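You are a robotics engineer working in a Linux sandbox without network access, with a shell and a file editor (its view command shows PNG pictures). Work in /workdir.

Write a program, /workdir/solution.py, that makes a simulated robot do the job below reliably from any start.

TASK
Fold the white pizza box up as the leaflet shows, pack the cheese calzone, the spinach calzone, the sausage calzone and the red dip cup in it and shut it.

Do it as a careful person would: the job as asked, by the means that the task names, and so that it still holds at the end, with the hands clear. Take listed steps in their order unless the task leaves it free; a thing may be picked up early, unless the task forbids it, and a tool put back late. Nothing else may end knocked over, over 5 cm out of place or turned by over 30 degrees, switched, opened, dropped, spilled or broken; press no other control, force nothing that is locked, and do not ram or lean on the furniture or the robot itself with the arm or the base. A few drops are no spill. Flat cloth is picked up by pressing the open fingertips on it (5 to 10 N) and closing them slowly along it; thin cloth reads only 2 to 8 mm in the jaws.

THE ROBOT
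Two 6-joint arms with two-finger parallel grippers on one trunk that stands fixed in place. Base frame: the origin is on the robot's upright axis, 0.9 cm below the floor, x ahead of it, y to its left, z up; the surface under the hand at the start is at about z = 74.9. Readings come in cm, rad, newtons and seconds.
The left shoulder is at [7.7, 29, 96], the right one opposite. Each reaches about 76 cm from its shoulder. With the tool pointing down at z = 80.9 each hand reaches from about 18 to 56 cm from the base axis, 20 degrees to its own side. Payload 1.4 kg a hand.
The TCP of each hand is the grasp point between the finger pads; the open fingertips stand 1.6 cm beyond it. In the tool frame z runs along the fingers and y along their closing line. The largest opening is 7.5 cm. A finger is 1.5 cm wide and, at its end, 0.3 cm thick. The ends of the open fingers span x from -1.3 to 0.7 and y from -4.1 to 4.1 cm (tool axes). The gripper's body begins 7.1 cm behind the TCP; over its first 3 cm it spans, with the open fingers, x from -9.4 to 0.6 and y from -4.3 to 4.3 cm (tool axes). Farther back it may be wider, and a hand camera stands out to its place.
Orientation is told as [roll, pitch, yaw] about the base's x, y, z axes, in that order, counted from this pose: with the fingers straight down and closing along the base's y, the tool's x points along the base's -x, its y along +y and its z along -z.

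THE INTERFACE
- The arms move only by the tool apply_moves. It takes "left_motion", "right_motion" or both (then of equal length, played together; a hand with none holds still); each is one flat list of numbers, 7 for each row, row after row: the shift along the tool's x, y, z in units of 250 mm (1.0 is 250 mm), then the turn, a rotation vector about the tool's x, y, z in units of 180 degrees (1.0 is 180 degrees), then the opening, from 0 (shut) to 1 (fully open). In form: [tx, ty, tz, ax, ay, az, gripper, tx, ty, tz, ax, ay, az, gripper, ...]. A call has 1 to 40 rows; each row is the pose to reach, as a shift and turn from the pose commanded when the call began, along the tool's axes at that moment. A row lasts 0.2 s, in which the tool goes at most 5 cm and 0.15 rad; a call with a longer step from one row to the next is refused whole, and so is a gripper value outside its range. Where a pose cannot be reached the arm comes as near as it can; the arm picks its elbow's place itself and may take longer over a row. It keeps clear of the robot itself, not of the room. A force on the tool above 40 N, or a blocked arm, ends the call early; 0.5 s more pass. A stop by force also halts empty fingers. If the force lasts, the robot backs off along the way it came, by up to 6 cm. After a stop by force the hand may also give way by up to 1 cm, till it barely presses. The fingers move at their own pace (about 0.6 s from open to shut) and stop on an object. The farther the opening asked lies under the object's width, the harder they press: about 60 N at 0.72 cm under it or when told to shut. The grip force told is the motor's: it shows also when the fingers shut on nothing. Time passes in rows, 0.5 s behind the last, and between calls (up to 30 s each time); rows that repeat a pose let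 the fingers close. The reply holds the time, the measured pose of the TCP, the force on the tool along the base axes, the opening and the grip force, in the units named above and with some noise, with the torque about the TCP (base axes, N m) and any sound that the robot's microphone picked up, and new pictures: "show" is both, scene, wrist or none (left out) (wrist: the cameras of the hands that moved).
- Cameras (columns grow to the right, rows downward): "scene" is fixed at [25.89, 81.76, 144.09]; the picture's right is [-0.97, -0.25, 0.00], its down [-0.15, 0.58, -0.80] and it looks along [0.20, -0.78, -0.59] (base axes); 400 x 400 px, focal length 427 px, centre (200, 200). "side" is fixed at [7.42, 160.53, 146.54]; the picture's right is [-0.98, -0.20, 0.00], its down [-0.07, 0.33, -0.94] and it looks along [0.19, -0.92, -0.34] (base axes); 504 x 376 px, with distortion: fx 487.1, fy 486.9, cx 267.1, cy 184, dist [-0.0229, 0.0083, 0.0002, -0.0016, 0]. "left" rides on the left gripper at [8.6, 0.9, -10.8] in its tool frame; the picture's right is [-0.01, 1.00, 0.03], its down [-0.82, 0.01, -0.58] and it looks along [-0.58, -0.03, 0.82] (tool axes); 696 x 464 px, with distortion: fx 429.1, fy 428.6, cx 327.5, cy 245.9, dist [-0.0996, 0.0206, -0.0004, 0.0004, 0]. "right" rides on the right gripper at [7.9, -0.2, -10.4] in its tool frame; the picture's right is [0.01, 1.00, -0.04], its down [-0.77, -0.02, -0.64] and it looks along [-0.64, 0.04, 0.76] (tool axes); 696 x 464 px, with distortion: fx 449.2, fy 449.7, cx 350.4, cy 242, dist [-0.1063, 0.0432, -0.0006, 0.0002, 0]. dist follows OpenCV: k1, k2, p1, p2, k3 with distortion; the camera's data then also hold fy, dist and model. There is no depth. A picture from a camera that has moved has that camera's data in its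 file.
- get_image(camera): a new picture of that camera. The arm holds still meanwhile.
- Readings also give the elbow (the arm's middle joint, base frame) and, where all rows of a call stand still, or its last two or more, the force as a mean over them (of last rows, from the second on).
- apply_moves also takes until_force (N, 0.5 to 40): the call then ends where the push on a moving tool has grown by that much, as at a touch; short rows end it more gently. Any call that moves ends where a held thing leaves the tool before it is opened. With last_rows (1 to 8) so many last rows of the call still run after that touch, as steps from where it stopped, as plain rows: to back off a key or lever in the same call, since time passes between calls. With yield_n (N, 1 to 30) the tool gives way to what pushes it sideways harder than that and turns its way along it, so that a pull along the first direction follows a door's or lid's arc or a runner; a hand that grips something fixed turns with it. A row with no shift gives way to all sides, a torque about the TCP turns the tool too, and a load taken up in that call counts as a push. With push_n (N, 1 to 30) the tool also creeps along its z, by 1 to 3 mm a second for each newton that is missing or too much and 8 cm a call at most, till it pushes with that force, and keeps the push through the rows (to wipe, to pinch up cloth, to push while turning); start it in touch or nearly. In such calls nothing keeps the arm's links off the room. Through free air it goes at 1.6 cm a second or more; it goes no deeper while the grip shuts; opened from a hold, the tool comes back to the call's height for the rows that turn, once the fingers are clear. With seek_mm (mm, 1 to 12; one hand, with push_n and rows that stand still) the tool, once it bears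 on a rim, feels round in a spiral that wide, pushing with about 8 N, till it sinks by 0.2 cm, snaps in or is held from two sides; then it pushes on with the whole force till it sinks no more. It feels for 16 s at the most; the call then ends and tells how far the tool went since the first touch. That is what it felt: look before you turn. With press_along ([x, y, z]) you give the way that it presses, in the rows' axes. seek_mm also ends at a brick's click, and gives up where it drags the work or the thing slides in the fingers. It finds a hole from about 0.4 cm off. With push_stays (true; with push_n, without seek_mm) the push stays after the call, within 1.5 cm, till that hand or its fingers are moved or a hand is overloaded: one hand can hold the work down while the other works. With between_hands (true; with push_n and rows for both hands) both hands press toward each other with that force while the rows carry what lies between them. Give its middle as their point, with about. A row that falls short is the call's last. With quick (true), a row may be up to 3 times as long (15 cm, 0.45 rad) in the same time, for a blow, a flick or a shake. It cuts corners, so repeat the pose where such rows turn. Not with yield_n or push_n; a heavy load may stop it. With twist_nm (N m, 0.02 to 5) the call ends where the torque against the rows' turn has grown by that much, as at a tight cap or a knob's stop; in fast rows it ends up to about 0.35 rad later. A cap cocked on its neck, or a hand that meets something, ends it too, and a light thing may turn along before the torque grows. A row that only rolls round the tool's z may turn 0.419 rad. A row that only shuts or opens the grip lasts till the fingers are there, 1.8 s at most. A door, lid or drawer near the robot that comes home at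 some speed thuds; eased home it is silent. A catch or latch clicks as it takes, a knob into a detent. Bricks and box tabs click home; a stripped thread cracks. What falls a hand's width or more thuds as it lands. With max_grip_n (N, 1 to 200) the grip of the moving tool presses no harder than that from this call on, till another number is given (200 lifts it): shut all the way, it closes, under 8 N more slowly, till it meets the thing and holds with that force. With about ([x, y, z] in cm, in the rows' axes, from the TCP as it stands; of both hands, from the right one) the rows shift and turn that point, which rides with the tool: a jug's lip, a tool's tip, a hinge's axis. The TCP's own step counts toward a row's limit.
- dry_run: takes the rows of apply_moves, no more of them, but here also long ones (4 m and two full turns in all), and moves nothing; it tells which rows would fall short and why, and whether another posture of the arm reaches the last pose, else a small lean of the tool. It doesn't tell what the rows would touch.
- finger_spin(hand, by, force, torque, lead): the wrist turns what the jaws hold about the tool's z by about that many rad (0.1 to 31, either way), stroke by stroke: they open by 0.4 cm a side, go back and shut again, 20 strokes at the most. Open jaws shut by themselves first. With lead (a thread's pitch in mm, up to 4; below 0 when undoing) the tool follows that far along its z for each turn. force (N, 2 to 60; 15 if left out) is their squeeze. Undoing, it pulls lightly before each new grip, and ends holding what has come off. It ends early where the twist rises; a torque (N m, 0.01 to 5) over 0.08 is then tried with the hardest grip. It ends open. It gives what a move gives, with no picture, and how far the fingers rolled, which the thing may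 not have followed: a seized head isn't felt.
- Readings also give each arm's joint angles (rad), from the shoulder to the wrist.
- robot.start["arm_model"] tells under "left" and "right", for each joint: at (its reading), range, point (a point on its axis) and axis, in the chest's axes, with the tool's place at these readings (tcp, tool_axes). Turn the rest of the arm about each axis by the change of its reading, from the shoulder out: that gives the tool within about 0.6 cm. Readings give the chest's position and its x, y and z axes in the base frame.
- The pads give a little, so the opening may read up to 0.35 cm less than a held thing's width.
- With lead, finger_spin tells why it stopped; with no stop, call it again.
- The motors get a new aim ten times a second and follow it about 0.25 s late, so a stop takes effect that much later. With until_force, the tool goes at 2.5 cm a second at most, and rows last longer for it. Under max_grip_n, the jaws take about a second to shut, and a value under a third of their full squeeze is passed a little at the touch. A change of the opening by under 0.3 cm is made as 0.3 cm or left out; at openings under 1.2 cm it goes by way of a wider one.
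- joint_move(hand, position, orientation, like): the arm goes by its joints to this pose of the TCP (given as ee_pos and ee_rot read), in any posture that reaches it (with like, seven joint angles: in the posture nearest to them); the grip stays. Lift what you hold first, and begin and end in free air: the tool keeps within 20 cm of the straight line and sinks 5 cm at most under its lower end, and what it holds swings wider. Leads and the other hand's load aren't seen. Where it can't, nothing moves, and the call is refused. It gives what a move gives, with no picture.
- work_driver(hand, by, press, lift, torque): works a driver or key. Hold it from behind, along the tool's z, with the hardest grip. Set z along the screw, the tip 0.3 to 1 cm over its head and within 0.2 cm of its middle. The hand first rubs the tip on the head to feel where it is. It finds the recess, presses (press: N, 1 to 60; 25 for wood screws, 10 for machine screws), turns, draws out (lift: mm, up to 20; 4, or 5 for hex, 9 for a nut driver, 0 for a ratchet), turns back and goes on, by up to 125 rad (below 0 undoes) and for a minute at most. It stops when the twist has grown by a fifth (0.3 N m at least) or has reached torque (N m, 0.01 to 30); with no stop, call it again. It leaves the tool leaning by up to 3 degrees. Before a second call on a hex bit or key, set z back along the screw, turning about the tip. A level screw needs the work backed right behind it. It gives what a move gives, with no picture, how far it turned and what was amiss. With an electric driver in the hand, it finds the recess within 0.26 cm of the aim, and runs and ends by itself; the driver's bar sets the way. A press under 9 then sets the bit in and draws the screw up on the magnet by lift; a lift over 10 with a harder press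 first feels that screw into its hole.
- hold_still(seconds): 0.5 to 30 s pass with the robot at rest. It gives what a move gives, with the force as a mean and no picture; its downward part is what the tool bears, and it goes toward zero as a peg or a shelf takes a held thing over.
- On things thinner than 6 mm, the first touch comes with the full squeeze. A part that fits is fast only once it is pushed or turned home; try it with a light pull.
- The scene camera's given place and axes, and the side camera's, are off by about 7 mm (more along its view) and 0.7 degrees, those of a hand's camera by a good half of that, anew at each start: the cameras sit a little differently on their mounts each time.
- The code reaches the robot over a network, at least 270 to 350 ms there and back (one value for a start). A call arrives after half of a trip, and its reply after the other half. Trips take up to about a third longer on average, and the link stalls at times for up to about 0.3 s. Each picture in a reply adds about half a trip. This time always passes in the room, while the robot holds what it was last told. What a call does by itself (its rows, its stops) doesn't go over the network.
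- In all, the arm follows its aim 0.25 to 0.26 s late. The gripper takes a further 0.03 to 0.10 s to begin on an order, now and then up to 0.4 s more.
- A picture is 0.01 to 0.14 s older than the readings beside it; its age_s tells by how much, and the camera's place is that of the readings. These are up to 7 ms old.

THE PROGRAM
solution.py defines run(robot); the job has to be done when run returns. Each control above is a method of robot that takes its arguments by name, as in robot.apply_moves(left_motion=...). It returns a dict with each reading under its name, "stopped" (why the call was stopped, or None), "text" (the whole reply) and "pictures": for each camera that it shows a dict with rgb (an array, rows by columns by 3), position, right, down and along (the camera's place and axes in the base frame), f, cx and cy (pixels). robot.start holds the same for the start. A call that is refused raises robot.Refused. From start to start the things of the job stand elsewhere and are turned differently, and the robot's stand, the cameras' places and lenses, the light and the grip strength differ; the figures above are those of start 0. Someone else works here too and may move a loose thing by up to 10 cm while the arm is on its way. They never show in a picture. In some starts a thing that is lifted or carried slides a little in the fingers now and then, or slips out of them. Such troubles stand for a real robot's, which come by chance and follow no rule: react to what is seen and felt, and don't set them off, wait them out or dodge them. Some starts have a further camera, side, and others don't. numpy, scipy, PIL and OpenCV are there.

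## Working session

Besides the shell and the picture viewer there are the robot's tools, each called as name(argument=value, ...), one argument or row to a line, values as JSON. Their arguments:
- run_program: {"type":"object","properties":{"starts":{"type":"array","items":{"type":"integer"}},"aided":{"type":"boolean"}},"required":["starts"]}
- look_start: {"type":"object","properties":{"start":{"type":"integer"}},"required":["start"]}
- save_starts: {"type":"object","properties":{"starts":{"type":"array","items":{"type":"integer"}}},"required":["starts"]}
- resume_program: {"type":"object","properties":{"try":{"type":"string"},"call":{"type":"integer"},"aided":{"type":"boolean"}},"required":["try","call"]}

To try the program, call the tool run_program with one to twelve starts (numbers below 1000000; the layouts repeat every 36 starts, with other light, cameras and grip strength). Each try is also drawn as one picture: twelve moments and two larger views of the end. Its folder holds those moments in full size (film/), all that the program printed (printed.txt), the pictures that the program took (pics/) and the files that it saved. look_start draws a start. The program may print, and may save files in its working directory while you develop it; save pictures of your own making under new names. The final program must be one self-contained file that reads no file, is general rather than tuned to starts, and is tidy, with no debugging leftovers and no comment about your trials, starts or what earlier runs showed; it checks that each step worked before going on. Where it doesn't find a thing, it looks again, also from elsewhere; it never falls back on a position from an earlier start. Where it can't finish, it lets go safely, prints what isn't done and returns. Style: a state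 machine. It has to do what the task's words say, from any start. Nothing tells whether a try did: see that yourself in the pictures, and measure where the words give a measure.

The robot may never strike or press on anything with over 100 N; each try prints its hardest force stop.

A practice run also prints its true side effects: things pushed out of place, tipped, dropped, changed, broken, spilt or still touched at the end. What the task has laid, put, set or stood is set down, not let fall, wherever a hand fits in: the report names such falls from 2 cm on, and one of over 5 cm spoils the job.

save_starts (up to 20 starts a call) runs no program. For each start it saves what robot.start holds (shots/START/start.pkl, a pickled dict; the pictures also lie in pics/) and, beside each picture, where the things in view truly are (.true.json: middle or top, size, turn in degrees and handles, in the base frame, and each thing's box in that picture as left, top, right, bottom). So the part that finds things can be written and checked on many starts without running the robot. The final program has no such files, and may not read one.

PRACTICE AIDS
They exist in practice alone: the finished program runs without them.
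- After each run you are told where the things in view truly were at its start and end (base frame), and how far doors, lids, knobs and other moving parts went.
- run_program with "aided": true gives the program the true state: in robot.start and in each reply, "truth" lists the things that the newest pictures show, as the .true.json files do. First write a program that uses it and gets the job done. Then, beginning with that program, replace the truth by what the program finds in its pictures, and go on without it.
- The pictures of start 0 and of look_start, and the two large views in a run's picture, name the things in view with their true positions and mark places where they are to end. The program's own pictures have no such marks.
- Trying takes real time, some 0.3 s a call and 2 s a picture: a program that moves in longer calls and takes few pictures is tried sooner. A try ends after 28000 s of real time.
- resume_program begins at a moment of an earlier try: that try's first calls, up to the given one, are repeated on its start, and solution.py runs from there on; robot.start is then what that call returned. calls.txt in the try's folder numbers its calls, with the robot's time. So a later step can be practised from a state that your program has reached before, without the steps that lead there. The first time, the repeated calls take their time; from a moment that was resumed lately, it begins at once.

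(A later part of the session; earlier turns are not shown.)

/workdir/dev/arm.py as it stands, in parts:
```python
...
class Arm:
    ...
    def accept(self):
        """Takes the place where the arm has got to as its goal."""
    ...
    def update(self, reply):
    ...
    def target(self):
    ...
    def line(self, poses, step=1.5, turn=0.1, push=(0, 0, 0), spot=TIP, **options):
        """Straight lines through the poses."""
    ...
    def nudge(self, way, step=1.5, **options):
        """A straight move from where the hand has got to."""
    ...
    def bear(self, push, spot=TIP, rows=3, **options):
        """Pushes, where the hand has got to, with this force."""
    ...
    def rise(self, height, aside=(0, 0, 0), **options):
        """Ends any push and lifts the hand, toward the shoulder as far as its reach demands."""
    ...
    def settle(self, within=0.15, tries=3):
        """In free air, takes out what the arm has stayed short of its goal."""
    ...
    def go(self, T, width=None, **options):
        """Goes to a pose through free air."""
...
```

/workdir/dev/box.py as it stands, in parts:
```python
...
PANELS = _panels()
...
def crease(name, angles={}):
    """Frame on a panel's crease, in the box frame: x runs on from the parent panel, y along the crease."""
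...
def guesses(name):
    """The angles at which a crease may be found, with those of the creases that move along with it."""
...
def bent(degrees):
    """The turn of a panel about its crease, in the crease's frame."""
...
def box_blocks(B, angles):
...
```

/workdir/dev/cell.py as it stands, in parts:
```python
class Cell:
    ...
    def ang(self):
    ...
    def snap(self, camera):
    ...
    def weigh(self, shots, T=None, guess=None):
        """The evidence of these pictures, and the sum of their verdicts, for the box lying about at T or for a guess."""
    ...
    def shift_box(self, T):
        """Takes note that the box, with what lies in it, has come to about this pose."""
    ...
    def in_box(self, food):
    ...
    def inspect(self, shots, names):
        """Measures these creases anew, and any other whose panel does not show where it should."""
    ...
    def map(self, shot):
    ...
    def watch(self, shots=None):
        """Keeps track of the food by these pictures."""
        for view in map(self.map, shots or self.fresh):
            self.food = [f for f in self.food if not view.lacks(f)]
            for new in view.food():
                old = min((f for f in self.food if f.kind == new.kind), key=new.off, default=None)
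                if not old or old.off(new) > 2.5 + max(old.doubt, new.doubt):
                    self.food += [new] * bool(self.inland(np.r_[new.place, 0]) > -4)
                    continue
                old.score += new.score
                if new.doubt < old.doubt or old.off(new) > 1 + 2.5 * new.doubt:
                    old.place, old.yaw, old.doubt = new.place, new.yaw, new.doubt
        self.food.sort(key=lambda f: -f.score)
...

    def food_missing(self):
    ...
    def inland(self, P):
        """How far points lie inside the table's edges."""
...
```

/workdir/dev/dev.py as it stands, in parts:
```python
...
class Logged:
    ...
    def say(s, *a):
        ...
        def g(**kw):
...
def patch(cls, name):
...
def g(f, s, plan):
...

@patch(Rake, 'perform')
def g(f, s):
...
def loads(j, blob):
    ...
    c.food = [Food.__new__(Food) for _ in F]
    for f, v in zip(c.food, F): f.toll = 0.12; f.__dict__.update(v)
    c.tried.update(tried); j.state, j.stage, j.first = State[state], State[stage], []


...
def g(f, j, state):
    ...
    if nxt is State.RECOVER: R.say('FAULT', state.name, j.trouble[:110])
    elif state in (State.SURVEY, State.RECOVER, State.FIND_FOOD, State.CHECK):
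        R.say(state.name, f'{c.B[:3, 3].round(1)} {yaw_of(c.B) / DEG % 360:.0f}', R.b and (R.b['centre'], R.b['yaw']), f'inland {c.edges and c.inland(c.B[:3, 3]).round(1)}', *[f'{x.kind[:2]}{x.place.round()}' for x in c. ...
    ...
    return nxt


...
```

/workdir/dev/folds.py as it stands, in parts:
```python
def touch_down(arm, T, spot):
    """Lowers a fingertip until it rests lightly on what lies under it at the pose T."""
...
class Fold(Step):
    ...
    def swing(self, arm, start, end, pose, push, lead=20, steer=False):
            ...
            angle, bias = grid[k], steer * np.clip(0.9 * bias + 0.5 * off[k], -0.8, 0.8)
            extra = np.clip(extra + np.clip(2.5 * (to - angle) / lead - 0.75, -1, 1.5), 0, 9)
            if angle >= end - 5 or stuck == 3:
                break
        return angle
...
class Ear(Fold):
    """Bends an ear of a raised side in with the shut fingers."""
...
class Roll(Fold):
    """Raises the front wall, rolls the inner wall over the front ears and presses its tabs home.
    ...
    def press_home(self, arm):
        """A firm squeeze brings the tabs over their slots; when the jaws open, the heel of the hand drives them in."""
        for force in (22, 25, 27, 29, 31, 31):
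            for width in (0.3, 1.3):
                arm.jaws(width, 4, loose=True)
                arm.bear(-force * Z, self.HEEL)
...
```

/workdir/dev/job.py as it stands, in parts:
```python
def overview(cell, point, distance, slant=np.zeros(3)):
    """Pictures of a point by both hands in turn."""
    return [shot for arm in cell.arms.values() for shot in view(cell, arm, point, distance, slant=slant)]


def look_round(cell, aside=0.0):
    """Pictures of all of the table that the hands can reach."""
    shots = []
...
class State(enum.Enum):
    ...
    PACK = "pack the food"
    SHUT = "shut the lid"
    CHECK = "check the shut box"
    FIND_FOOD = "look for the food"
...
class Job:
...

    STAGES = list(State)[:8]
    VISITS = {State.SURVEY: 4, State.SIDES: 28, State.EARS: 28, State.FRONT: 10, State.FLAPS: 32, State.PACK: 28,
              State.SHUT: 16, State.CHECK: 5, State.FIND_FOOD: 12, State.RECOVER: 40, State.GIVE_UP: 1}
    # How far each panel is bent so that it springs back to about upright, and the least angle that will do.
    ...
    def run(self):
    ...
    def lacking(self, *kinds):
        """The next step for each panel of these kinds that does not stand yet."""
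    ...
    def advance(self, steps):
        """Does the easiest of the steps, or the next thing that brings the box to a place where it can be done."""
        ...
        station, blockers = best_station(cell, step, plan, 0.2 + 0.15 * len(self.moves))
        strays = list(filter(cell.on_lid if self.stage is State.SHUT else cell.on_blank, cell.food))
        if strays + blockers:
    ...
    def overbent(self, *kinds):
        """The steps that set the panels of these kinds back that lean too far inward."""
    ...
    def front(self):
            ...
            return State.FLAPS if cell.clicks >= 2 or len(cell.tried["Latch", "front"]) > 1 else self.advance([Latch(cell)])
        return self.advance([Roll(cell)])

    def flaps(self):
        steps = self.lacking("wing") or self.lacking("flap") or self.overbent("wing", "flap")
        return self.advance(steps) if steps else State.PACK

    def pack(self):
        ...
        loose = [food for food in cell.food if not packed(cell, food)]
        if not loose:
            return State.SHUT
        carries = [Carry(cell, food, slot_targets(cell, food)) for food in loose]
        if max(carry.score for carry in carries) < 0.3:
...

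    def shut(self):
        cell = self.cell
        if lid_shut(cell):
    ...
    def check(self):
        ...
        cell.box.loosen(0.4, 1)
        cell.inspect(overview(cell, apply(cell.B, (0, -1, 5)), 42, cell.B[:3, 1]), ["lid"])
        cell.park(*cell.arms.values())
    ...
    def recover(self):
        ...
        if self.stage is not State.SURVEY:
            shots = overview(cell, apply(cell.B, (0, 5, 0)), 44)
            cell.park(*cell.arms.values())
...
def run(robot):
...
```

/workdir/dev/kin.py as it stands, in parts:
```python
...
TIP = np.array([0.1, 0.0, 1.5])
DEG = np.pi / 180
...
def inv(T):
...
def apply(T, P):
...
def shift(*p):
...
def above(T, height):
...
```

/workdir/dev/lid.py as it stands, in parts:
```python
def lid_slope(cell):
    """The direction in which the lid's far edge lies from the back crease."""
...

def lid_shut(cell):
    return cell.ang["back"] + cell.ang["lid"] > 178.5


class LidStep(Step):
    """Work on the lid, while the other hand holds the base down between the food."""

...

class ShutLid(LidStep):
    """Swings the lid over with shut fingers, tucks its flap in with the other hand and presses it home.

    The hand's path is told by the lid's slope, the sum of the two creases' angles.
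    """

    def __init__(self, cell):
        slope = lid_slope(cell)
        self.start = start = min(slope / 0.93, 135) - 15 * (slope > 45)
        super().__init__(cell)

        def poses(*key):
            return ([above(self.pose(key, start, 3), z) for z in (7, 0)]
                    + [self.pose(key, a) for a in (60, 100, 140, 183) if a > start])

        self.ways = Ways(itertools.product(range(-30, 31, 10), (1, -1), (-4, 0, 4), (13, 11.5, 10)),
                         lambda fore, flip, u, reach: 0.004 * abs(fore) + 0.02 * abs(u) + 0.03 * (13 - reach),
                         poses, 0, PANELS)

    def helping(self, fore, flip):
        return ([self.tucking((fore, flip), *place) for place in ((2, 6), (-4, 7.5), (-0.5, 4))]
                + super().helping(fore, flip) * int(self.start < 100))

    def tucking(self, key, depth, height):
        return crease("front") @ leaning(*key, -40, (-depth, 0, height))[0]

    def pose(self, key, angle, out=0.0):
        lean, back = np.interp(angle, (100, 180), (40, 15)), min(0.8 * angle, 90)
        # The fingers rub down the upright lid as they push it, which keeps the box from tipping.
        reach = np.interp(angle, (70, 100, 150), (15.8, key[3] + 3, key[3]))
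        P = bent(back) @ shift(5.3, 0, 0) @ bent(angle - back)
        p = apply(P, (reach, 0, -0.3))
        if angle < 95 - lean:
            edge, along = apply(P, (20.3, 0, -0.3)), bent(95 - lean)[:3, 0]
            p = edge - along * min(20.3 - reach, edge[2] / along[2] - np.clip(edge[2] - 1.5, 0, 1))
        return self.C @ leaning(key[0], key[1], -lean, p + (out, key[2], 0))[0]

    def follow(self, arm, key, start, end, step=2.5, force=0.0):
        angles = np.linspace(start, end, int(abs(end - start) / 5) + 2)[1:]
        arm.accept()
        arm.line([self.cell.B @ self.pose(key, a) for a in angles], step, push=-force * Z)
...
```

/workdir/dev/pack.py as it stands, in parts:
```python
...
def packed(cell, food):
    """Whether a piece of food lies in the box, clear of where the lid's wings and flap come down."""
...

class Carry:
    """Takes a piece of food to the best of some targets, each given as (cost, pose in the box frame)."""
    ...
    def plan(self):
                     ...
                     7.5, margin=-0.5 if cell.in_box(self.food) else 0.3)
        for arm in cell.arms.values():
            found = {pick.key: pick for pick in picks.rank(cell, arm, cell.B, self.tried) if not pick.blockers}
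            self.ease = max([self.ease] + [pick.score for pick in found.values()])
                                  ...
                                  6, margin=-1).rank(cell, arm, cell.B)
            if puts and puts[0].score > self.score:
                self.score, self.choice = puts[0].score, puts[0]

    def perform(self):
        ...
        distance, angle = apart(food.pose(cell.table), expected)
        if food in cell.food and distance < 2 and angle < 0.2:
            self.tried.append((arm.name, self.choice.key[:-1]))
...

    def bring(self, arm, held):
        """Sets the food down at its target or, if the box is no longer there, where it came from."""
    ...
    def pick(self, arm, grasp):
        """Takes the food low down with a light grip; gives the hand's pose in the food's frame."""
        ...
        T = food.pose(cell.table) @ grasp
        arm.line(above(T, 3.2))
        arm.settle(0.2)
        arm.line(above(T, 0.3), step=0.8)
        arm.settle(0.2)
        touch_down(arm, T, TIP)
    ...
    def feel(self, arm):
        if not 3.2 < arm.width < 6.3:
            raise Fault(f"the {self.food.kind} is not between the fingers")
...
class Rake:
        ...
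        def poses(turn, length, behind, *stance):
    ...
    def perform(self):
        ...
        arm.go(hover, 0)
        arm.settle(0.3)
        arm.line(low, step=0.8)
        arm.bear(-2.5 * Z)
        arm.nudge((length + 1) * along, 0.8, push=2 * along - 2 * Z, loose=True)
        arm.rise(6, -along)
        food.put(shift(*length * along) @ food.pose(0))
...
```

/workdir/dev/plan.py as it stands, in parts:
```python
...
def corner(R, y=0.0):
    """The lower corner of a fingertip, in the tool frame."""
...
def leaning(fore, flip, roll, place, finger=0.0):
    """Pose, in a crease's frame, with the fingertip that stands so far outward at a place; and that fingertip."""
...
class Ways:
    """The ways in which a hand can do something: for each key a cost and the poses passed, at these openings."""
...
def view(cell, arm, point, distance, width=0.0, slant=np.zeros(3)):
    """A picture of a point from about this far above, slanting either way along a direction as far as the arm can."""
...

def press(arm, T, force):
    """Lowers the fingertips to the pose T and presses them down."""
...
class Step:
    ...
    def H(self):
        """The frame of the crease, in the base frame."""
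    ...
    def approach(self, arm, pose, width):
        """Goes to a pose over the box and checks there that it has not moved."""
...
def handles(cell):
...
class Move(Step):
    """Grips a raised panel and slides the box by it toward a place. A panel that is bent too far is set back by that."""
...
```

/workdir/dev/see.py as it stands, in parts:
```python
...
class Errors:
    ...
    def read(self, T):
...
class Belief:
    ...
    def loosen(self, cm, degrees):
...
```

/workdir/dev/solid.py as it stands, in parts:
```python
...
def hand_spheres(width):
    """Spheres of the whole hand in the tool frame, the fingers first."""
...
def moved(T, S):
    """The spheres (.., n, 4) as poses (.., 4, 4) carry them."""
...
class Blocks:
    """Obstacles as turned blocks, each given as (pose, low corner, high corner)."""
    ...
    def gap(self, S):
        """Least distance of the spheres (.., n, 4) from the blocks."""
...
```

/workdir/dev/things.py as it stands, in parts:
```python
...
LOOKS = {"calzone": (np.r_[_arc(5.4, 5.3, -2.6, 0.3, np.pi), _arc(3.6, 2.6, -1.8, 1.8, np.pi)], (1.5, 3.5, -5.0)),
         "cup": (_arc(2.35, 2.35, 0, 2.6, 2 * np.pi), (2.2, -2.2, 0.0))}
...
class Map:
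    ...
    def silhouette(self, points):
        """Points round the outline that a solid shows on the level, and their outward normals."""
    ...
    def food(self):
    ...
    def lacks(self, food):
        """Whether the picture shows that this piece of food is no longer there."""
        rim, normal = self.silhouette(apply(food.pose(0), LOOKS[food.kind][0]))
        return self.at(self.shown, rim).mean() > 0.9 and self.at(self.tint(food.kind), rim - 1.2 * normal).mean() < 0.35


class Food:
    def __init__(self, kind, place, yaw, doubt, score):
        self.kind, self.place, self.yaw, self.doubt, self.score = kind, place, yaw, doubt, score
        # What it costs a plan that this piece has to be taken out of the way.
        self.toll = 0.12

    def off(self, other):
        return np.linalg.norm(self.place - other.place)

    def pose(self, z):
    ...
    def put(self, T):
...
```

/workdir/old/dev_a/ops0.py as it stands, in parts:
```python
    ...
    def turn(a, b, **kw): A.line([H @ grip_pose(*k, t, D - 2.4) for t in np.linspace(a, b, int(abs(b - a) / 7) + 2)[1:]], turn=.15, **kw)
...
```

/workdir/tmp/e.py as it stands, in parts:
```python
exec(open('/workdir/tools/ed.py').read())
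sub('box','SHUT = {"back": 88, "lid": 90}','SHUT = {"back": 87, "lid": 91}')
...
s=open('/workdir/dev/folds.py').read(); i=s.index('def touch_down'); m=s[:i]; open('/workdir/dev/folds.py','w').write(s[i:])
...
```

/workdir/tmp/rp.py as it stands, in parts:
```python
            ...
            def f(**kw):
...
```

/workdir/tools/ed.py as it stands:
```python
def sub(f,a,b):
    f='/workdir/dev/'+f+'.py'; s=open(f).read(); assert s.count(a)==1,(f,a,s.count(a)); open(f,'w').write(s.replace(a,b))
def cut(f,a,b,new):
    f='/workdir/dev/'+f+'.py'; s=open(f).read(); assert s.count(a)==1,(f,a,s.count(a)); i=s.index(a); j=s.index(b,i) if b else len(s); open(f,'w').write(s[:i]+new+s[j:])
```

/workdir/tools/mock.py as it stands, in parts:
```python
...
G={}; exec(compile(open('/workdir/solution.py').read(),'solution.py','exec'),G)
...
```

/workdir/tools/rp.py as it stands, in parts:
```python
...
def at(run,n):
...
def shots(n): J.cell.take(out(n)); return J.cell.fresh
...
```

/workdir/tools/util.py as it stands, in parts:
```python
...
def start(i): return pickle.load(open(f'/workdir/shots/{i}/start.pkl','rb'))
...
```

```bash
cd /workdir && cat > /tmp/e1.py <<'E'
exec(open('/workdir/tools/ed.py').read())
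# food check at the hover
sub('things','''class Food:''','''class Food:''')
sub('things','''rim - 1.2 * normal).mean() < 0.35
''','''rim - 1.2 * normal).mean() < 0.35

    def misses(self, food):
        """Whether most of the place of this piece of food is in view, and it does not lie just there."""
        rim = self.silhouette(apply(food.pose(0), LOOKS[food.kind][0]))[0]
        return self.at(self.shown, rim).mean() > 0.65 and not any(f.kind == food.kind and f.off(food) < 1.2 for f in self.food())
''')
cut('pack','''        if food in cell.food and distance < 2 and angle < 0.2:''','''    def bring(''','''        if food not in cell.food or distance > 2 or angle > 0.2:
            return
        self.tried.append((arm.name, self.choice.key[:-1]))
        arm.line(above(food.pose(cell.table) @ grasp, 3.2))
        arm.settle(0.2)
        if still_there(cell, arm, food):
            self.bring(arm, self.pick(arm, grasp))

''')
sub('pack','''        arm.line(above(T, 3.2))
        arm.settle(0.2)
        arm.line(above(T, 0.3), step=0.8)
''','''        arm.line(above(T, 0.3), step=0.8)
''')
sub('pack','''class Carry:''','''def still_there(cell, arm, food):
    """A last look before the fingers come down beside a piece of food. If it has moved, they go up and look for it."""
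    if food.alarms > 1 or not cell.map(cell.snap(arm.name)).misses(food):
        return True
    place, food.doubt = food.place, 2.0
    cell.watch(view(cell, arm, np.r_[place, cell.table], 38, 7.5))
    food.alarms += np.linalg.norm(food.place - place) < 1
    return False


class Carry:''')
sub('things','''        self.toll = 0.12
''','''        self.toll = 0.12
        # How often a close look missed it though it had not moved.
        self.alarms = 0
''')
sub('dev','f.toll = 0.12;','f.toll = 0.12; f.alarms = 0;')
sub('pack','if not 3.2 < arm.width < 6.3:','if not 4.0 < arm.width < 6.3:')
sub('pack','''        arm.settle(0.3)
        arm.line(low, step=0.8)
''','''        arm.settle(0.3)
        if not still_there(cell, arm, food):
            return
        arm.line(low, step=0.8)
''')
# puts keep off the back ears
sub('pack','''            if puts and puts[0].score > self.score:
                self.score, self.choice = puts[0].score, puts[0]
''','''            put = next((put for put in puts if ears.gap(moved(put.poses[1], hand_spheres(6.5))) > 0.4), None)
            if put and put.score > self.score:
                self.score, self.choice = put.score, put
''')
sub('pack','''        for arm in cell.arms.values():
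            found = {pick''','''        # The walls merely guide a finger that brushes them, but the back ears would be bent outward.
        ears = Blocks([block for name, block in box_blocks(np.eye(4), cell.ang).items() if "back ear" in name])
        for arm in cell.arms.values():
            found = {pick''')
# swing: a freed panel gets no extra force
sub('folds','''            extra = np.clip(extra + np.clip(2.5 * (to - angle) / lead - 0.75, -1, 1.5), 0, 9)
''','''            # The push grows while the panel lags, and drops at once when it comes free.
            extra = np.clip(extra + np.clip(2.5 * (to - angle) / lead - 0.75, -1, 1.5), 0, 9 if angle < to + 15 else 1)
''')
sub('folds','''        for force in (22, 25, 27, 29, 31, 31):
            for width in (0.3, 1.3):
''','''        for forces in ((22, 22), (25, 13), (26, 7), (27, 17), (29, 10), (29, 3), (24, 20), (26, 15), (29, 15)):
            for width, force in zip((0.3, 1.3), forces):
''')
# job
sub('job','State.FRONT: 10','State.FRONT: 36')
sub('job','''        return self.advance([Roll(cell)])
''','''        # The ears of a side that has sagged stand too high for the inner wall to get over them.
        sagged = [Move(cell, name, cell.B) for name in handles(cell) if cell.ang[name] < 78 and name not in self.moves]
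        return self.advance(sagged or [Roll(cell)])
''')
E
python3 /tmp/e1.py && cat > /tmp/t1.py <<'E'
exec(open('/workdir/tools/rp.py').read())
J=at('090_start383',658); c=J.cell
S={n:shots(n) for n in range(657,671)}
print({n:[s.camera for s in v] for n,v in S.items() if v})
b0=copy.deepcopy(c.box)
for n,v in S.items():
    if not v: continue
    r=sorted(((c.weigh(v,guess=g)[0],g['back'],g['lid']) for g in guesses('lid')),reverse=True)
    print(n,v[0].camera,apply(inv(c.B),v[0].T[:3,3]).round(),[(round(a),b,l) for a,b,l in r[:4]],'true',c.weigh(v,guess={'back':50,'lid':44.5,'flap':78,'wing+':88}).round())
E
OMP_NUM_THREADS=1 python3 /tmp/t1.py
```

```text
{657: ['right'], 658: ['right'], 660: ['left'], 661: ['left'], 662: ['left'], 663: ['left'], 665: ['right'], 666: ['right'], 667: ['right'], 668: ['right'], 670: ['scene']}
657 right [ 9. 27. 44.] [(86, 64, 33), (82, 52, 33), (69, 40, 33), (69, 52, 11)] true [85.  1.]
658 right [10. 42. 35.] [(95, 64, 44), (95, 52, 33), (95, 52, 44), (92, 64, 0)] true [37.  1.]
660 left [ 20. -13.  43.] [(143, 64, 44), (139, 52, 44), (131, 52, 33), (131, 64, 33)] true [141.   1.]
661 left [ 5. -3. 46.] [(125, 52, 44), (118, 64, 33), (111, 64, 44), (109, 88, 88)] true [126.   1.]
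662 left [  6. -28.  42.] [(17, 88, 55), (17, 88, 44), (17, 88, 33), (17, 88, 22)] true [17.  1.]
663 left [ 20. -30.  41.] [(0, 88, 88), (0, 88, 77), (0, 88, 66), (0, 88, 55)] true [0. 0.]
665 right [25. 32. 42.] [(0, 88, 88), (0, 88, 77), (0, 88, 66), (0, 88, 55)] true [0. 0.]
666 right [ 2. 30. 47.] [(6, 52, 33), (4, 52, 44), (4, 52, 22), (4, 40, 33)] true [4. 0.]
667 right [ 9. 63. 39.] [(0, 88, 88), (0, 88, 77), (0, 88, 66), (0, 88, 55)] true [0. 0.]
668 right [13. 61. 42.] [(0, 88, 88), (0, 88, 77), (0, 88, 66), (0, 88, 55)] true [0. 0.]
670 scene [-66.  44.  84.] [(114, 52, 33), (113, 64, 44), (113, 64, 33), (113, 52, 44)] true [124.   1.]
```

```bash
cd /workdir && cat > /tmp/e2.py <<'E'
exec(open('/workdir/tools/ed.py').read())
cut('job','def overview(','def look_round','')
sub('plan','def press(arm, T, force):','''def overview(cell, point, distance, slant=np.zeros(3)):
    """Pictures of a point of the box by both hands in turn."""
    return [shot for arm in cell.arms.values()
            for shot in view(cell, arm, apply(cell.B, point), distance, slant=cell.B[:3, :3] @ slant)]


def press(arm, T, force):''')
sub('job','overview(cell, apply(cell.B, (0, -1, 5)), 42, cell.B[:3, 1])','overview(cell, (0, -1, 5), 42, Y)')
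sub('job','overview(cell, apply(cell.B, (0, 5, 0)), 44)','overview(cell, (0, 5, 0), 44)')
sub('job','''    SHUT = "shut the lid"
''','''    READY = "look the packed box over"
    SHUT = "shut the lid"
''')
sub('job','list(State)[:8]','list(State)[:9]')
sub('job','''              State.SHUT: 16, State.CHECK: 5,''','''              State.READY: 20, State.SHUT: 16, State.CHECK: 5,''')
sub('job','''        if not loose:
            return State.SHUT
''','''        if not loose:
            return State.READY
''')
sub('job','cell.on_lid if self.stage is State.SHUT else','cell.on_lid if self.stage in (State.READY, State.SHUT) else')
sub('job','''    def flaps(self):
        steps = self.lacking("wing") or self.lacking("flap") or self.overbent("wing", "flap")
''','''    def lid_folds(self):
        return self.lacking("wing") or self.lacking("flap") or self.overbent("wing", "flap")

    def flaps(self):
        steps = self.lid_folds()
''')
sub('job','''    def shut(self):
''','''    def ready(self):
        """A finger may have bent a panel while packing; an ear that stands outward would keep the back wall down."""
        cell, ears, visits = self.cell, ("back ear+", "back ear-"), self.visits[State.READY]
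        shots = overview(cell, (0, 9, 2), 38)
        cell.box.loosen(0.4, 1)
        cell.inspect(shots, ears)
        cell.watch(shots)
        if cell.food_missing() or not all(packed(cell, food) for food in cell.food):
            return State.PACK
        steps = [Ear(cell, name, min(88 + 12 * visits, 165)) for name in ears if cell.ang[name] < 79] or self.lid_folds()
        return self.advance(steps) if steps and visits < 14 else State.SHUT

    def shut(self):
''')
sub('cell','''        for view in map(self.map, shots or self.fresh):
            self.food = [f for f in self.food if not view.lacks(f)]
''','''        covered = self.ang["back"] > 30
        for view in map(self.map, shots or self.fresh):
            self.food = [f for f in self.food if covered and self.in_box(f) or not view.lacks(f)]
''')
cut('lid','def lid_shut(','class LidStep','''def lid_shut(cell):
    """A lid that has been pressed home more than once is given the benefit of the measure's error."""
    return cell.ang["back"] + cell.ang["lid"] > 180 - 1.5 * np.clip(len(cell.tried["ShutLid", "lid"]), 1, 3)


''')
cut('lid','class ShutLid(',None,'''class ShutLid(LidStep):
    """Swings the lid over with shut fingers, tucks its flap in with the other hand and presses it home.

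    The hand's path is told by the lid's slope, the sum of the two creases' angles.
    """

    def __init__(self, cell):
        self.raised, self.bend = cell.ang["back"] > 30, min(cell.ang["lid"], 50)
        self.start = start = max(self.bend + 30, 60) if self.raised else lid_slope(cell) / 0.93
        self.lead = 7 if self.raised else 3
        super().__init__(cell)

        def poses(*key):
            return ([above(self.pose(key, start, self.lead), z) for z in (7, 0)]
                    + [self.pose(key, a) for a in (60, 100, 140, 183) if a > start])

        self.ways = Ways(itertools.product(range(-30, 31, 10), (1, -1), (-4, 0, 4), (13, 11.5, 10)),
                         lambda fore, flip, u, reach: 0.004 * abs(fore) + 0.02 * abs(u) + 0.03 * (13 - reach),
                         poses, 0, PANELS)

    def helping(self, fore, flip):
        return ([self.tucking((fore, flip), *place) for place in ((2, 6), (-4, 7.5), (-0.5, 4))]
                + super().helping(fore, flip) * int(not self.raised))

    def tucking(self, key, depth, height):
        return crease("front") @ leaning(*key, -40, (-depth, 0, height))[0]

    def pose(self, key, angle, out=0.0):
        lean = np.interp(angle, (100, 180), (40, 15))
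        if self.raised:
            # A lid that has been bent before would come down ahead of the back wall, so it is first pushed at its crease.
            back, reach = min(angle - self.bend, 94), np.interp(angle, (self.bend + 94, 150, 163), (1.5, 5, key[3]))
        else:
            # The fingers rub down the upright lid as they push it, which keeps the box from tipping.
            back, reach = min(0.8 * angle, 90), np.interp(angle, (70, 100, 150), (15.8, key[3] + 3, key[3]))
        P = bent(back) @ shift(5.3, 0, 0) @ bent(angle - back)
        p = apply(P, (reach, 0, -0.3))
        if angle < 95 - lean:
            edge, along = apply(P, (20.3, 0, -0.3)), bent(95 - lean)[:3, 0]
            p = edge - along * min(20.3 - reach, edge[2] / along[2] - np.clip(edge[2] - 1.5, 0, 1))
        return self.C @ leaning(key[0], key[1], -lean, p + (out, key[2], 0))[0]

    def follow(self, arm, key, start, end, step=2.5, force=0.0):
        angles = np.linspace(start, end, int(abs(end - start) / 5) + 2)[1:]
        arm.accept()
        arm.line([self.cell.B @ self.pose(key, a) for a in angles], step, push=-force * Z)

    def hold(self, choice):
        if not self.raised:
            super().hold(choice)

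    def work(self, arm, key, plan):
        cell, helper, grip = self.cell, arm.other, plan.help.key
        self.approach(arm, plan.work.poses[0], 0)
        self.get_under(arm, key)
        if not self.raised:
            self.follow(arm, key, self.start, 105)
            helper.rise(0, -9 * helper.pose()[:3, 2])
            cell.ang.update(back=80, lid=25)
        helper.go(cell.B @ plan.help.poses[1], 0)
        helper.line([cell.B @ self.tucking(grip, depth, 4) for depth in (-3.5, -0.5)], step=1)
        self.follow(arm, key, self.start if self.raised else 105, 150, 1.5)
        if arm.force @ (self.H @ bent(150))[:3, 2] < -8.5 and not self.raised:
            return self.give_way(arm, key, 22)
        self.feel_wall(helper, grip)
        cell.ang.update(back=90, lid=74)
        if not any(self.tuck(arm, key, grip, more) for more in (0, 0.5, -0.5)):
            return self.give_way(arm, key, 44)
        for angle in (177, 180, 183):
            self.follow(arm, key, angle - 3, angle, 0.4, 4)
        # The creases set while the lid is held down.
        arm.bear(-18 * Z, rows=30)
        self.follow(arm, key, 180, 163)
        arm.rise(8)
        cell.box.loosen(1, 2)

    def review(self, arm):
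        self.cell.inspect(overview(self.cell, (0, 1, 5), 42, 0.7 * X), self.changes)

    def give_way(self, arm, key, rest):
        """Lets the lid spring open again, as a wing or the flap has landed on a wall."""
        end = max(self.start, 50)
        self.follow(arm, key, 135, end)
        arm.line([self.cell.B @ above(self.pose(key, end, self.lead), z) for z in (0, 7)])
        self.cell.ang.update(back=48, lid=rest)

    def get_under(self, arm, key):
        """Brings the fingertips under the lid, along the table if that is low."""
        cell, out = self.cell, self.H[:3, 0]
        T = cell.B @ self.pose(key, self.start, self.lead)
        tip = apply(T, corner(T[:3, :3]))
        on_table = tip[2] < cell.table + 0.6 and cell.inland(tip) > 1
        arm.line(above(T, 2 * on_table))
        arm.settle(0.3)
        if on_table:
            touch_down(arm, above(T, cell.table - tip[2]), TIP)
            arm.nudge(0.3 * Z)
        arm.line(shift(*-self.lead * out) @ arm.target(), 0.5)

    def feel_wall(self, helper, grip):
        """Finds out, by nudging the front wall, how far the box has slid under the push on its lid."""
        cell = self.cell
        helper.line(cell.B @ self.tucking(grip, 0.2, 4), step=0.3)
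        slid = apply(inv(cell.B) @ helper.pose(), TIP) - apply(self.tucking(grip, -0.2, 4), TIP)
        cell.shift_box(cell.B @ shift(0, slid[1], 0))

    def felt_slope(self, arm):
        """The lid's slope as the fingers that rest on it tell it."""
        T = arm.pose()
        _, y, z = apply(inv(self.cell.B) @ T, corner(T[:3, :3]))
        return 180 - np.arctan2(z - 5.6, 10.66 - y) / DEG

    def tuck(self, arm, key, grip, more):
        """The other hand pushes the flap in over the front wall and goes down with it; tells whether it went in."""
        helper, B, before, stalls = arm.other, self.cell.B, 0, 0
        helper.line([B @ self.tucking(grip, *place) for place in ((-3, 4.5), (-4, 7.5))])
        helper.settle(0.3)
        self.follow(arm, key, 150, 163, 1.2)
        arm.settle(0.3, 2)
        for _ in range(10):
            slope = self.felt_slope(arm)
            if slope > 171.5:
                break
            stalls = np.clip(stalls + (1 if slope < before + 1 else -1), 0, 4)
            depth, height = (np.interp(slope, (160, 170), ends) for ends in ((1.9, 1.1), (8.2, 5.8)))
            helper.line(B @ self.tucking(grip, depth + more + 0.2 * stalls, height), step=0.5, push=4 * B[:3, 1])
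            self.follow(arm, key, slope, slope + 3, 0.4, 4 + 2.5 * stalls)
            before = slope
        tucked = self.felt_slope(arm) > 170
        if not tucked:
            self.follow(arm, key, 163, 152, 1)
        helper.line([B @ self.tucking(grip, depth, 6.6) for depth in (0, -4)])
        return tucked
''')
sub('dev','State.FIND_FOOD, State.CHECK):','State.FIND_FOOD, State.CHECK, State.READY):')
sub('dev','''@patch(Rake, 'perform')''','''@patch(Map, 'misses')
def g(f, s, food):
    r = f(s, food); rim = s.silhouette(apply(food.pose(0), LOOKS[food.kind][0]))[0]; n = min((x for x in s.food() if x.kind == food.kind), key=food.off, default=None)
    R.say('  hover', food.kind, 'MISS' * bool(r), f'shown {s.at(s.shown, rim).mean():.2f}', n and f'off {n.off(food):.2f} score {n.score:.2f}'); return r


@patch(Rake, 'perform')''')
E
python3 /tmp/e2.py && ./mk x8 && cat tools/mock.py | cut -c1-200 && cat mockall blob
```

```text
"""Kinematic stand-in for smoke tests: python3 tools/mock.py START"""
import sys; sys.path.insert(0,'/workdir/tools')
from util import *
import os
os.chdir('/workdir/tmp')
G={}; exec(compile(open('/workdir/solution.py').read(),'solution.py','exec'),G)
frame,rot,inv,pose_of,rpy_of=[G[k] for k in 'frame rot inv pose_of rpy_of'.split()]
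G['MOCK']=True; G['ECHO']=len(sys.argv)==2
import pickle,copy
TAB=pickle.load(open('/workdir/tools/tables.pkl','rb')) if os.path.exists('/workdir/tools/tables.pkl') else {}
def _find(W,*a,**k):
    b=W.robot.b
    if not W.edges: W.box.B=frame(G['rz'](np.radians(b['yaw'])),b['centre'])
def _watch(W,shots=None):
    if not W.food and not any(len(a.burden) for a in W.arms.values()): W.food=[G['Food']('cup' if 'cup' in n else 'calzone',np.array(t['centre'][:2]),np.radians(t['yaw']),.3,1) for n,t in W.robot.food
def _inspect(W,shots,names):
    s=G['J'].step; n=type(s).__name__
    if len(shots)<2: G['R'].say('FAULT few views',len(shots),n,names)
    if names: W.ang.update(G['LATCHED'] if n in('Roll','Latch') else {'back':6} if n=='LiftLid' else {'back':88,'lid':93} if names[0]=='lid' else {names[0]:19 if n=='Pinch' else s.ANGLES[names[0].rstr
    W.clicks+=n in('Roll','Latch')
C=G['Cell']; C.find_box=_find; C.study=lambda *a:True; C.inspect=_inspect; C.watch=_watch; C.food_missing=lambda W:False; G['tool_offset']=lambda s:np.eye(4); G['Map']=lambda *a:None
G['find_edges']=lambda m,p:TAB[LAY]
_s=G['Shot']; _s.hide=_s.hide_block=lambda *a:None
_a=G['Arm'].aims; G['Arm'].aims=lambda s,Q,push=(0,0,0),spot=None:_a(s,Q)
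class Mock:
    class Refused(Exception): pass
    def __init__(s,i):
        if ':' in i:
            import glob; r,n=i.split(':'); s.start=dict([e for e in loadlog(glob.glob(f'/workdir/runs/{r}*')[0]) if e['n']==int(n)][-1]['out']); o=start(18); s.start['pictures']=o['pictures']; s.start
        else: o=s.start=start(int(i)); s.start['truth']=list(truth(int(i)).values())
        s.T={h:pose_of(s.start[h+'_ee_pos'],s.start[h+'_ee_rot']) for h in('left','right')}; s.w={h:7.5 for h in s.T}
        s.M={}; s.held={h:0 for h in s.T}
        for h in s.T:
            p=s.start['pictures'][h]; s.M[h]=inv(pose_of(o[h+'_ee_pos'],o[h+'_ee_rot']))@frame(np.array([p['right'],p['down'],p['along']]).T,p['position'])
        s.ch={h:G['Chain'](h,s.start['arm_model'][h]) for h in s.T}; s.q={h:s.ch[h].ik(s.T[h])[0] for h in s.T}; s.cmd=dict(s.T); s.t=0
    def reply(s,cams=()):
        o=dict(stopped=None,text='',truth=s.start['truth'],pictures={},clock=s.t)
        for h,T in s.T.items():
            o.update({h+'_ee_pos':T[:3,3].tolist(),h+'_ee_rot':rpy_of(T).tolist(),h+'_grip_width':s.w[h],h+'_gripper_force':10.,h+'_contact_force':[0,0,0]})
        for c in cams:
            p=dict(s.start['pictures'][c])
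            if c in s.T: C=s.T[c]@s.M[c]; p.update(position=C[:3,3],right=C[:3,0],down=C[:3,1],along=C[:3,2])
            o['pictures'][c]=p
        return o
    def apply_moves(s,show='none',**kw):
        hs=[h for h in s.T if h+'_motion' in kw]
        for h in hs:
            R=np.array(kw[h+'_motion']).reshape(-1,7); assert len(R)<=40 and 0<=R[:,6].min() and R[:,6].max()<=1, R[:,6]; last=np.eye(4)
            for r in R:
                D=frame(rot(r[3:6]*np.pi),r[:3]*25); d,a=G['apart'](D,last); last=D
                if d>5.001 or a>.1501: raise s.Refused('step')
                q=s.ch[h].ik(s.cmd[h]@D)[0]; dead=G['Arm'].DEAD+.00055*np.abs(s.ch[h].jacobian(q)[2]); q=q+G['Arm'].SAG; s.q[h]=np.clip(s.q[h],q-dead,q+dead)
            s.cmd[h]=s.cmd[h]@D; s.T[h]=s.ch[h].fk(s.q[h]); s.w[h]=R[-1,6]*7.5
            if 'max_grip_n' in kw: s.held[h]={4:4.7,12:5.8,18:5.8,20:.9,6:1.0,200:0}.get(kw['max_grip_n'],.28)
            s.w[h]=max(s.w[h],s.held[h])
        s.t+=len(R)*.2+.9
        return s.reply(hs*(show in('wrist','both'))+['scene']*(show in('scene','both')))
    def joint_move(s,hand,position,orientation,like): s.cmd[hand]=pose_of(position,orientation); return s.reply()
    def get_image(s,camera): return s.reply([camera])
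    def hold_still(s,seconds): return s.reply()
if __name__=='__main__':
    for i in sys.argv[1:]:
        LAY=int(i)%36; G['run'](Mock(i)); open(f'/workdir/tmp/mock{i}.txt','w').write('\n'.join(G['R'].lines)+'\n')
        if not G['ECHO']:
            L=G['R'].lines; print(i,L[-1],'moves',sum(' Move ' in l or ' Drag ' in l for l in L),'carries',sum(' Carry ' in l for l in L),*dict.fromkeys(l.split('] ',1)[1][:400] for l in L if 'FAULT' 
#!/bin/bash
export OMP_NUM_THREADS=1 OPENBLAS_NUM_THREADS=1
cd /workdir; python3 tools/mock.py $(seq 0 2 35) > tmp/m0.txt 2>&1 & python3 tools/mock.py $(seq 1 2 35) > tmp/m1.txt 2>&1; wait
#!/usr/bin/env python3
"""./blob RUN N [RUN N ...]: states saved at or before call N"""
import sys,glob,base64,pickle
B={}
for r,n in zip(sys.argv[1::2],sys.argv[2::2]):
    d=glob.glob(f'/workdir/runs/{r}*')[0]; e=[e for e in pickle.load(open(d+'/log.pkl','rb')) if 'state' in e and e['n']<=int(n)][-1]
    B[float(e['out']['clock'])]=base64.b64encode(e['state']).decode(); print(d,e['n'],e['out']['clock'])
open('/workdir/dev/blob.py','w').write(f"BLOB = {B!r}\n")
```

```bash
cd /workdir && python3 - <<'E'
s=open('tools/mock.py').read()
s=s.replace("G['find_edges']=","G['still_there']=lambda *a:True; G['find_edges']=").replace("    if names: W.ang.update(","    if names and G['J'].stage.name!='READY': W.ang.update(")
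open('tools/mock.py','w').write(s)
E
time ./mockall; cat tmp/m0.txt tmp/m1.txt | cut -c1-200
```

```text
Still running in the background as job /tmp/bash_jobs.1000/fad5170b7b43 (pid 20590).
```

```bash
cd /workdir && cat tmp/m0.txt tmp/m1.txt | cut -c1-200 | grep -v "END CHECK faults 0"; cat tmp/m0.txt tmp/m1.txt | wc -l; ./blob 090_start383 658; cat > dev/x9.py <<'E'
def main(J):
    if J.cell.robot.start['clock'] > 0:
        J.cell.ang.update(back=48, lid=44, flap=73); J.cell.box.loosen(1, 2); J.step = ShutLid(J.cell); J.step.review(None)
        R.say('review', J.cell.ang['back'], J.cell.ang['lid'], J.cell.B[:3, 3])
    J.run()
E
./mk blob x8 x9
```

```text
36
/workdir/runs/090_start383 658 2009.3
```

resume_program(
  try="090_start383",
  call=658,
  aided=true,
)

```text
start 383: the program ran to its end; ended at 2247 s after 53 calls; force stops 0; side effects: none; picture: runs/091_start383/film.png
truly, at the start (base frame, cm): white pizza box middle [42.1, 4.7, 73.8], turned 171.0 degrees; cheese calzone middle [64.5, -38.2, 74.7], turned -140.0 degrees; white pizza box inside top [42.1, 4.5, 74.0], turned 171.0 degrees; spinach calzone middle [39.8, 38.2, 74.7], turned 61.0 degrees; sausage calzone middle [70.1, 36.4, 74.7], turned -90.0 degrees; red dip cup middle [44.8, -42.4, 75.0], turned -51.0 degrees; white pizza box right side middle [29.5, 6.8, 73.8], turned to 0.0 degrees (shut 90.0, open 0.0); white pizza box right front ear middle [31.6, 19.9, 73.8], turned to -0.0 degrees (shut 90.0, open 0.0); white pizza box right back ear middle [27.3, -6.3, 73.8], turned to 0.0 degrees (shut 90.0, open 0.0); white pizza box right lid wing middle [26.1, -19.5, 73.8], turned to 0.0 degrees (shut 90.0, open 0.0); white pizza box back wall middle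 [39.9, -8.5, 73.8], turned to -0.0 degrees (shut 90.0, open 0.0); white pizza box front wall middle [44.3, 17.8, 73.8], turned to -0.0 degrees (shut 90.0, open 0.0); white pizza box lid middle [37.8, -21.1, 73.8], turned to 0.0 degrees (shut 90.0, open 0.0); white pizza box wall top middle [44.8, 20.8, 73.8], turned to -0.0 degrees (shut 90.0, open 0.0); white pizza box inner wall middle [45.2, 23.7, 73.8], turned to 0.0 degrees (shut 90.0, open 0.0); white pizza box left back ear middle [52.6, -10.5, 73.8], turned to 0.0 degrees (shut 90.0, open 0.0)
truly, at the end (base frame, cm): white pizza box middle [44.9, 15.0, 73.8], turned 175.0 degrees; cheese calzone middle [40.3, 19.0, 75.0], turned 84.0 degrees; white pizza box inside top [44.9, 14.9, 74.0], turned 175.0 degrees; spinach calzone middle [40.5, 9.7, 75.0], turned -4.0 degrees; sausage calzone middle [48.5, 19.6, 75.0], turned 176.0 degrees; red dip cup middle [49.8, 8.7, 75.3], turned 3.0 degrees; white pizza box right front ear middle [38.6, 26.0, 76.5], turned to 89.6 degrees (shut 90.0, open 0.0); white pizza box wall top middle [45.8, 25.3, 79.2], turned to 82.2 degrees (shut 90.0, open 0.0); white pizza box front wall middle [45.9, 25.7, 76.5], turned to 89.5 degrees (shut 90.0, open 0.0); white pizza box inner wall middle [45.8, 25.0, 76.6], turned to 96.9 degrees (shut 90.0, open 0.0); white pizza box lid flap middle [45.8, 24.5, 76.2], turned to 85.8 degrees (shut 90.0, open 0.0); white pizza box right side middle [34.8, 15.9, 76.5], turned to 89.6 degrees (shut 90.0, open 0.0); white pizza box right lid wing middle [35.1, 15.5, 76.7], turned to 88.1 degrees (shut 90.0, open 0.0); white pizza box left front ear middle [53.0, 24.7, 76.5], turned to 89.6 degrees (shut 90.0, open 0.0); white pizza box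 lid middle [44.9, 14.3, 78.8], turned to 94.1 degrees (shut 90.0, open 0.0); filling hopper middle [55.3, -71.2, 76.9], turned 122.0 degrees
truly, parts that move: white pizza box right side turns from 90 (shut) to 0 (open) degrees: 0 at the start, 0 to 142.7 on the way, 89.6 at the end; white pizza box right front ear turns from 90 (shut) to 0 (open) degrees: -0 at the start, -17.6 to 149.3 on the way, 89.6 at the end; white pizza box right back ear turns from 90 (shut) to 0 (open) degrees: 0 at the start, -17.6 to 161.3 on the way, 89.7 at the end; white pizza box right lid wing turns from 90 (shut) to 0 (open) degrees: 0 at the start, 0 to 154 on the way, 88.1 at the end; white pizza box back wall turns from 90 (shut) to 0 (open) degrees: -0 at the start, -0.4 to 90.5 on the way, 87.8 at the end; white pizza box front wall turns from 90 (shut) to 0 (open) degrees: -0 at the start, -11.1 to 96.5 on the way, 89.5 at the end; white pizza box lid turns from 90 (shut) to 0 (open) degrees: 0 at the start, -4.1 to 94.1 on the way, 94.1 at the end; white pizza box wall top turns from 90 (shut) to 0 (open) degrees: -0 at the start, -0.3 to 82.9 on the way, 82.2 at the end
[711] END CHECK faults 0 cpu 46
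```

```bash
cd /workdir && ./mk x8 && wc -l solution.py && ls && cat mk && cat ln && ls dev tools
```

```text
3043 solution.py
__pycache__
blob
cases
dev
ln
lp
mk
mockall
old
pics
runs
shots
solution.py
start0
tmp
tools
#!/bin/bash
# ./mk [extra dev modules]   or   ./mk final
cd /workdir; M="head kin cam box solid see things arm cell plan folds lid pack job"
if [ "$1" != final ]; then M="$M $@ dev"; fi
python3 - $M <<'P'
import sys
open('solution.py','w').write('\n\n\n'.join(open(f'dev/{m}.py').read().strip('\n') for m in sys.argv[1:])+'\n')
P
python3 -m py_compile solution.py
#!/bin/bash
# ./ln RUN [grep] : notes
for d in /workdir/runs/$1*; do echo "== ${d##*/}"; grep -E "${2:-.}" $d/notes.txt | cut -c1-${3:-190}; done
dev:
arm.py
blob.py
box.py
cam.py
cell.py
dev.py
folds.py
head.py
job.py
kin.py
lid.py
pack.py
plan.py
see.py
solid.py
things.py
x1.py
x2.py
x3.py
x4.py
x5.py
x6.py
x7.py
x8.py
x9.py

tools:
cap.py
ci.py
cmd.py
cs.py
ct.py
ed.py
es.py
fm.py
gs.py
kn.py
lg.py
mc.py
mock.py
mont.py
mv.py
ph.py
pk.py
qs.py
rp.py
sd.py
sw.py
tables.pkl
tk.py
util.py
```

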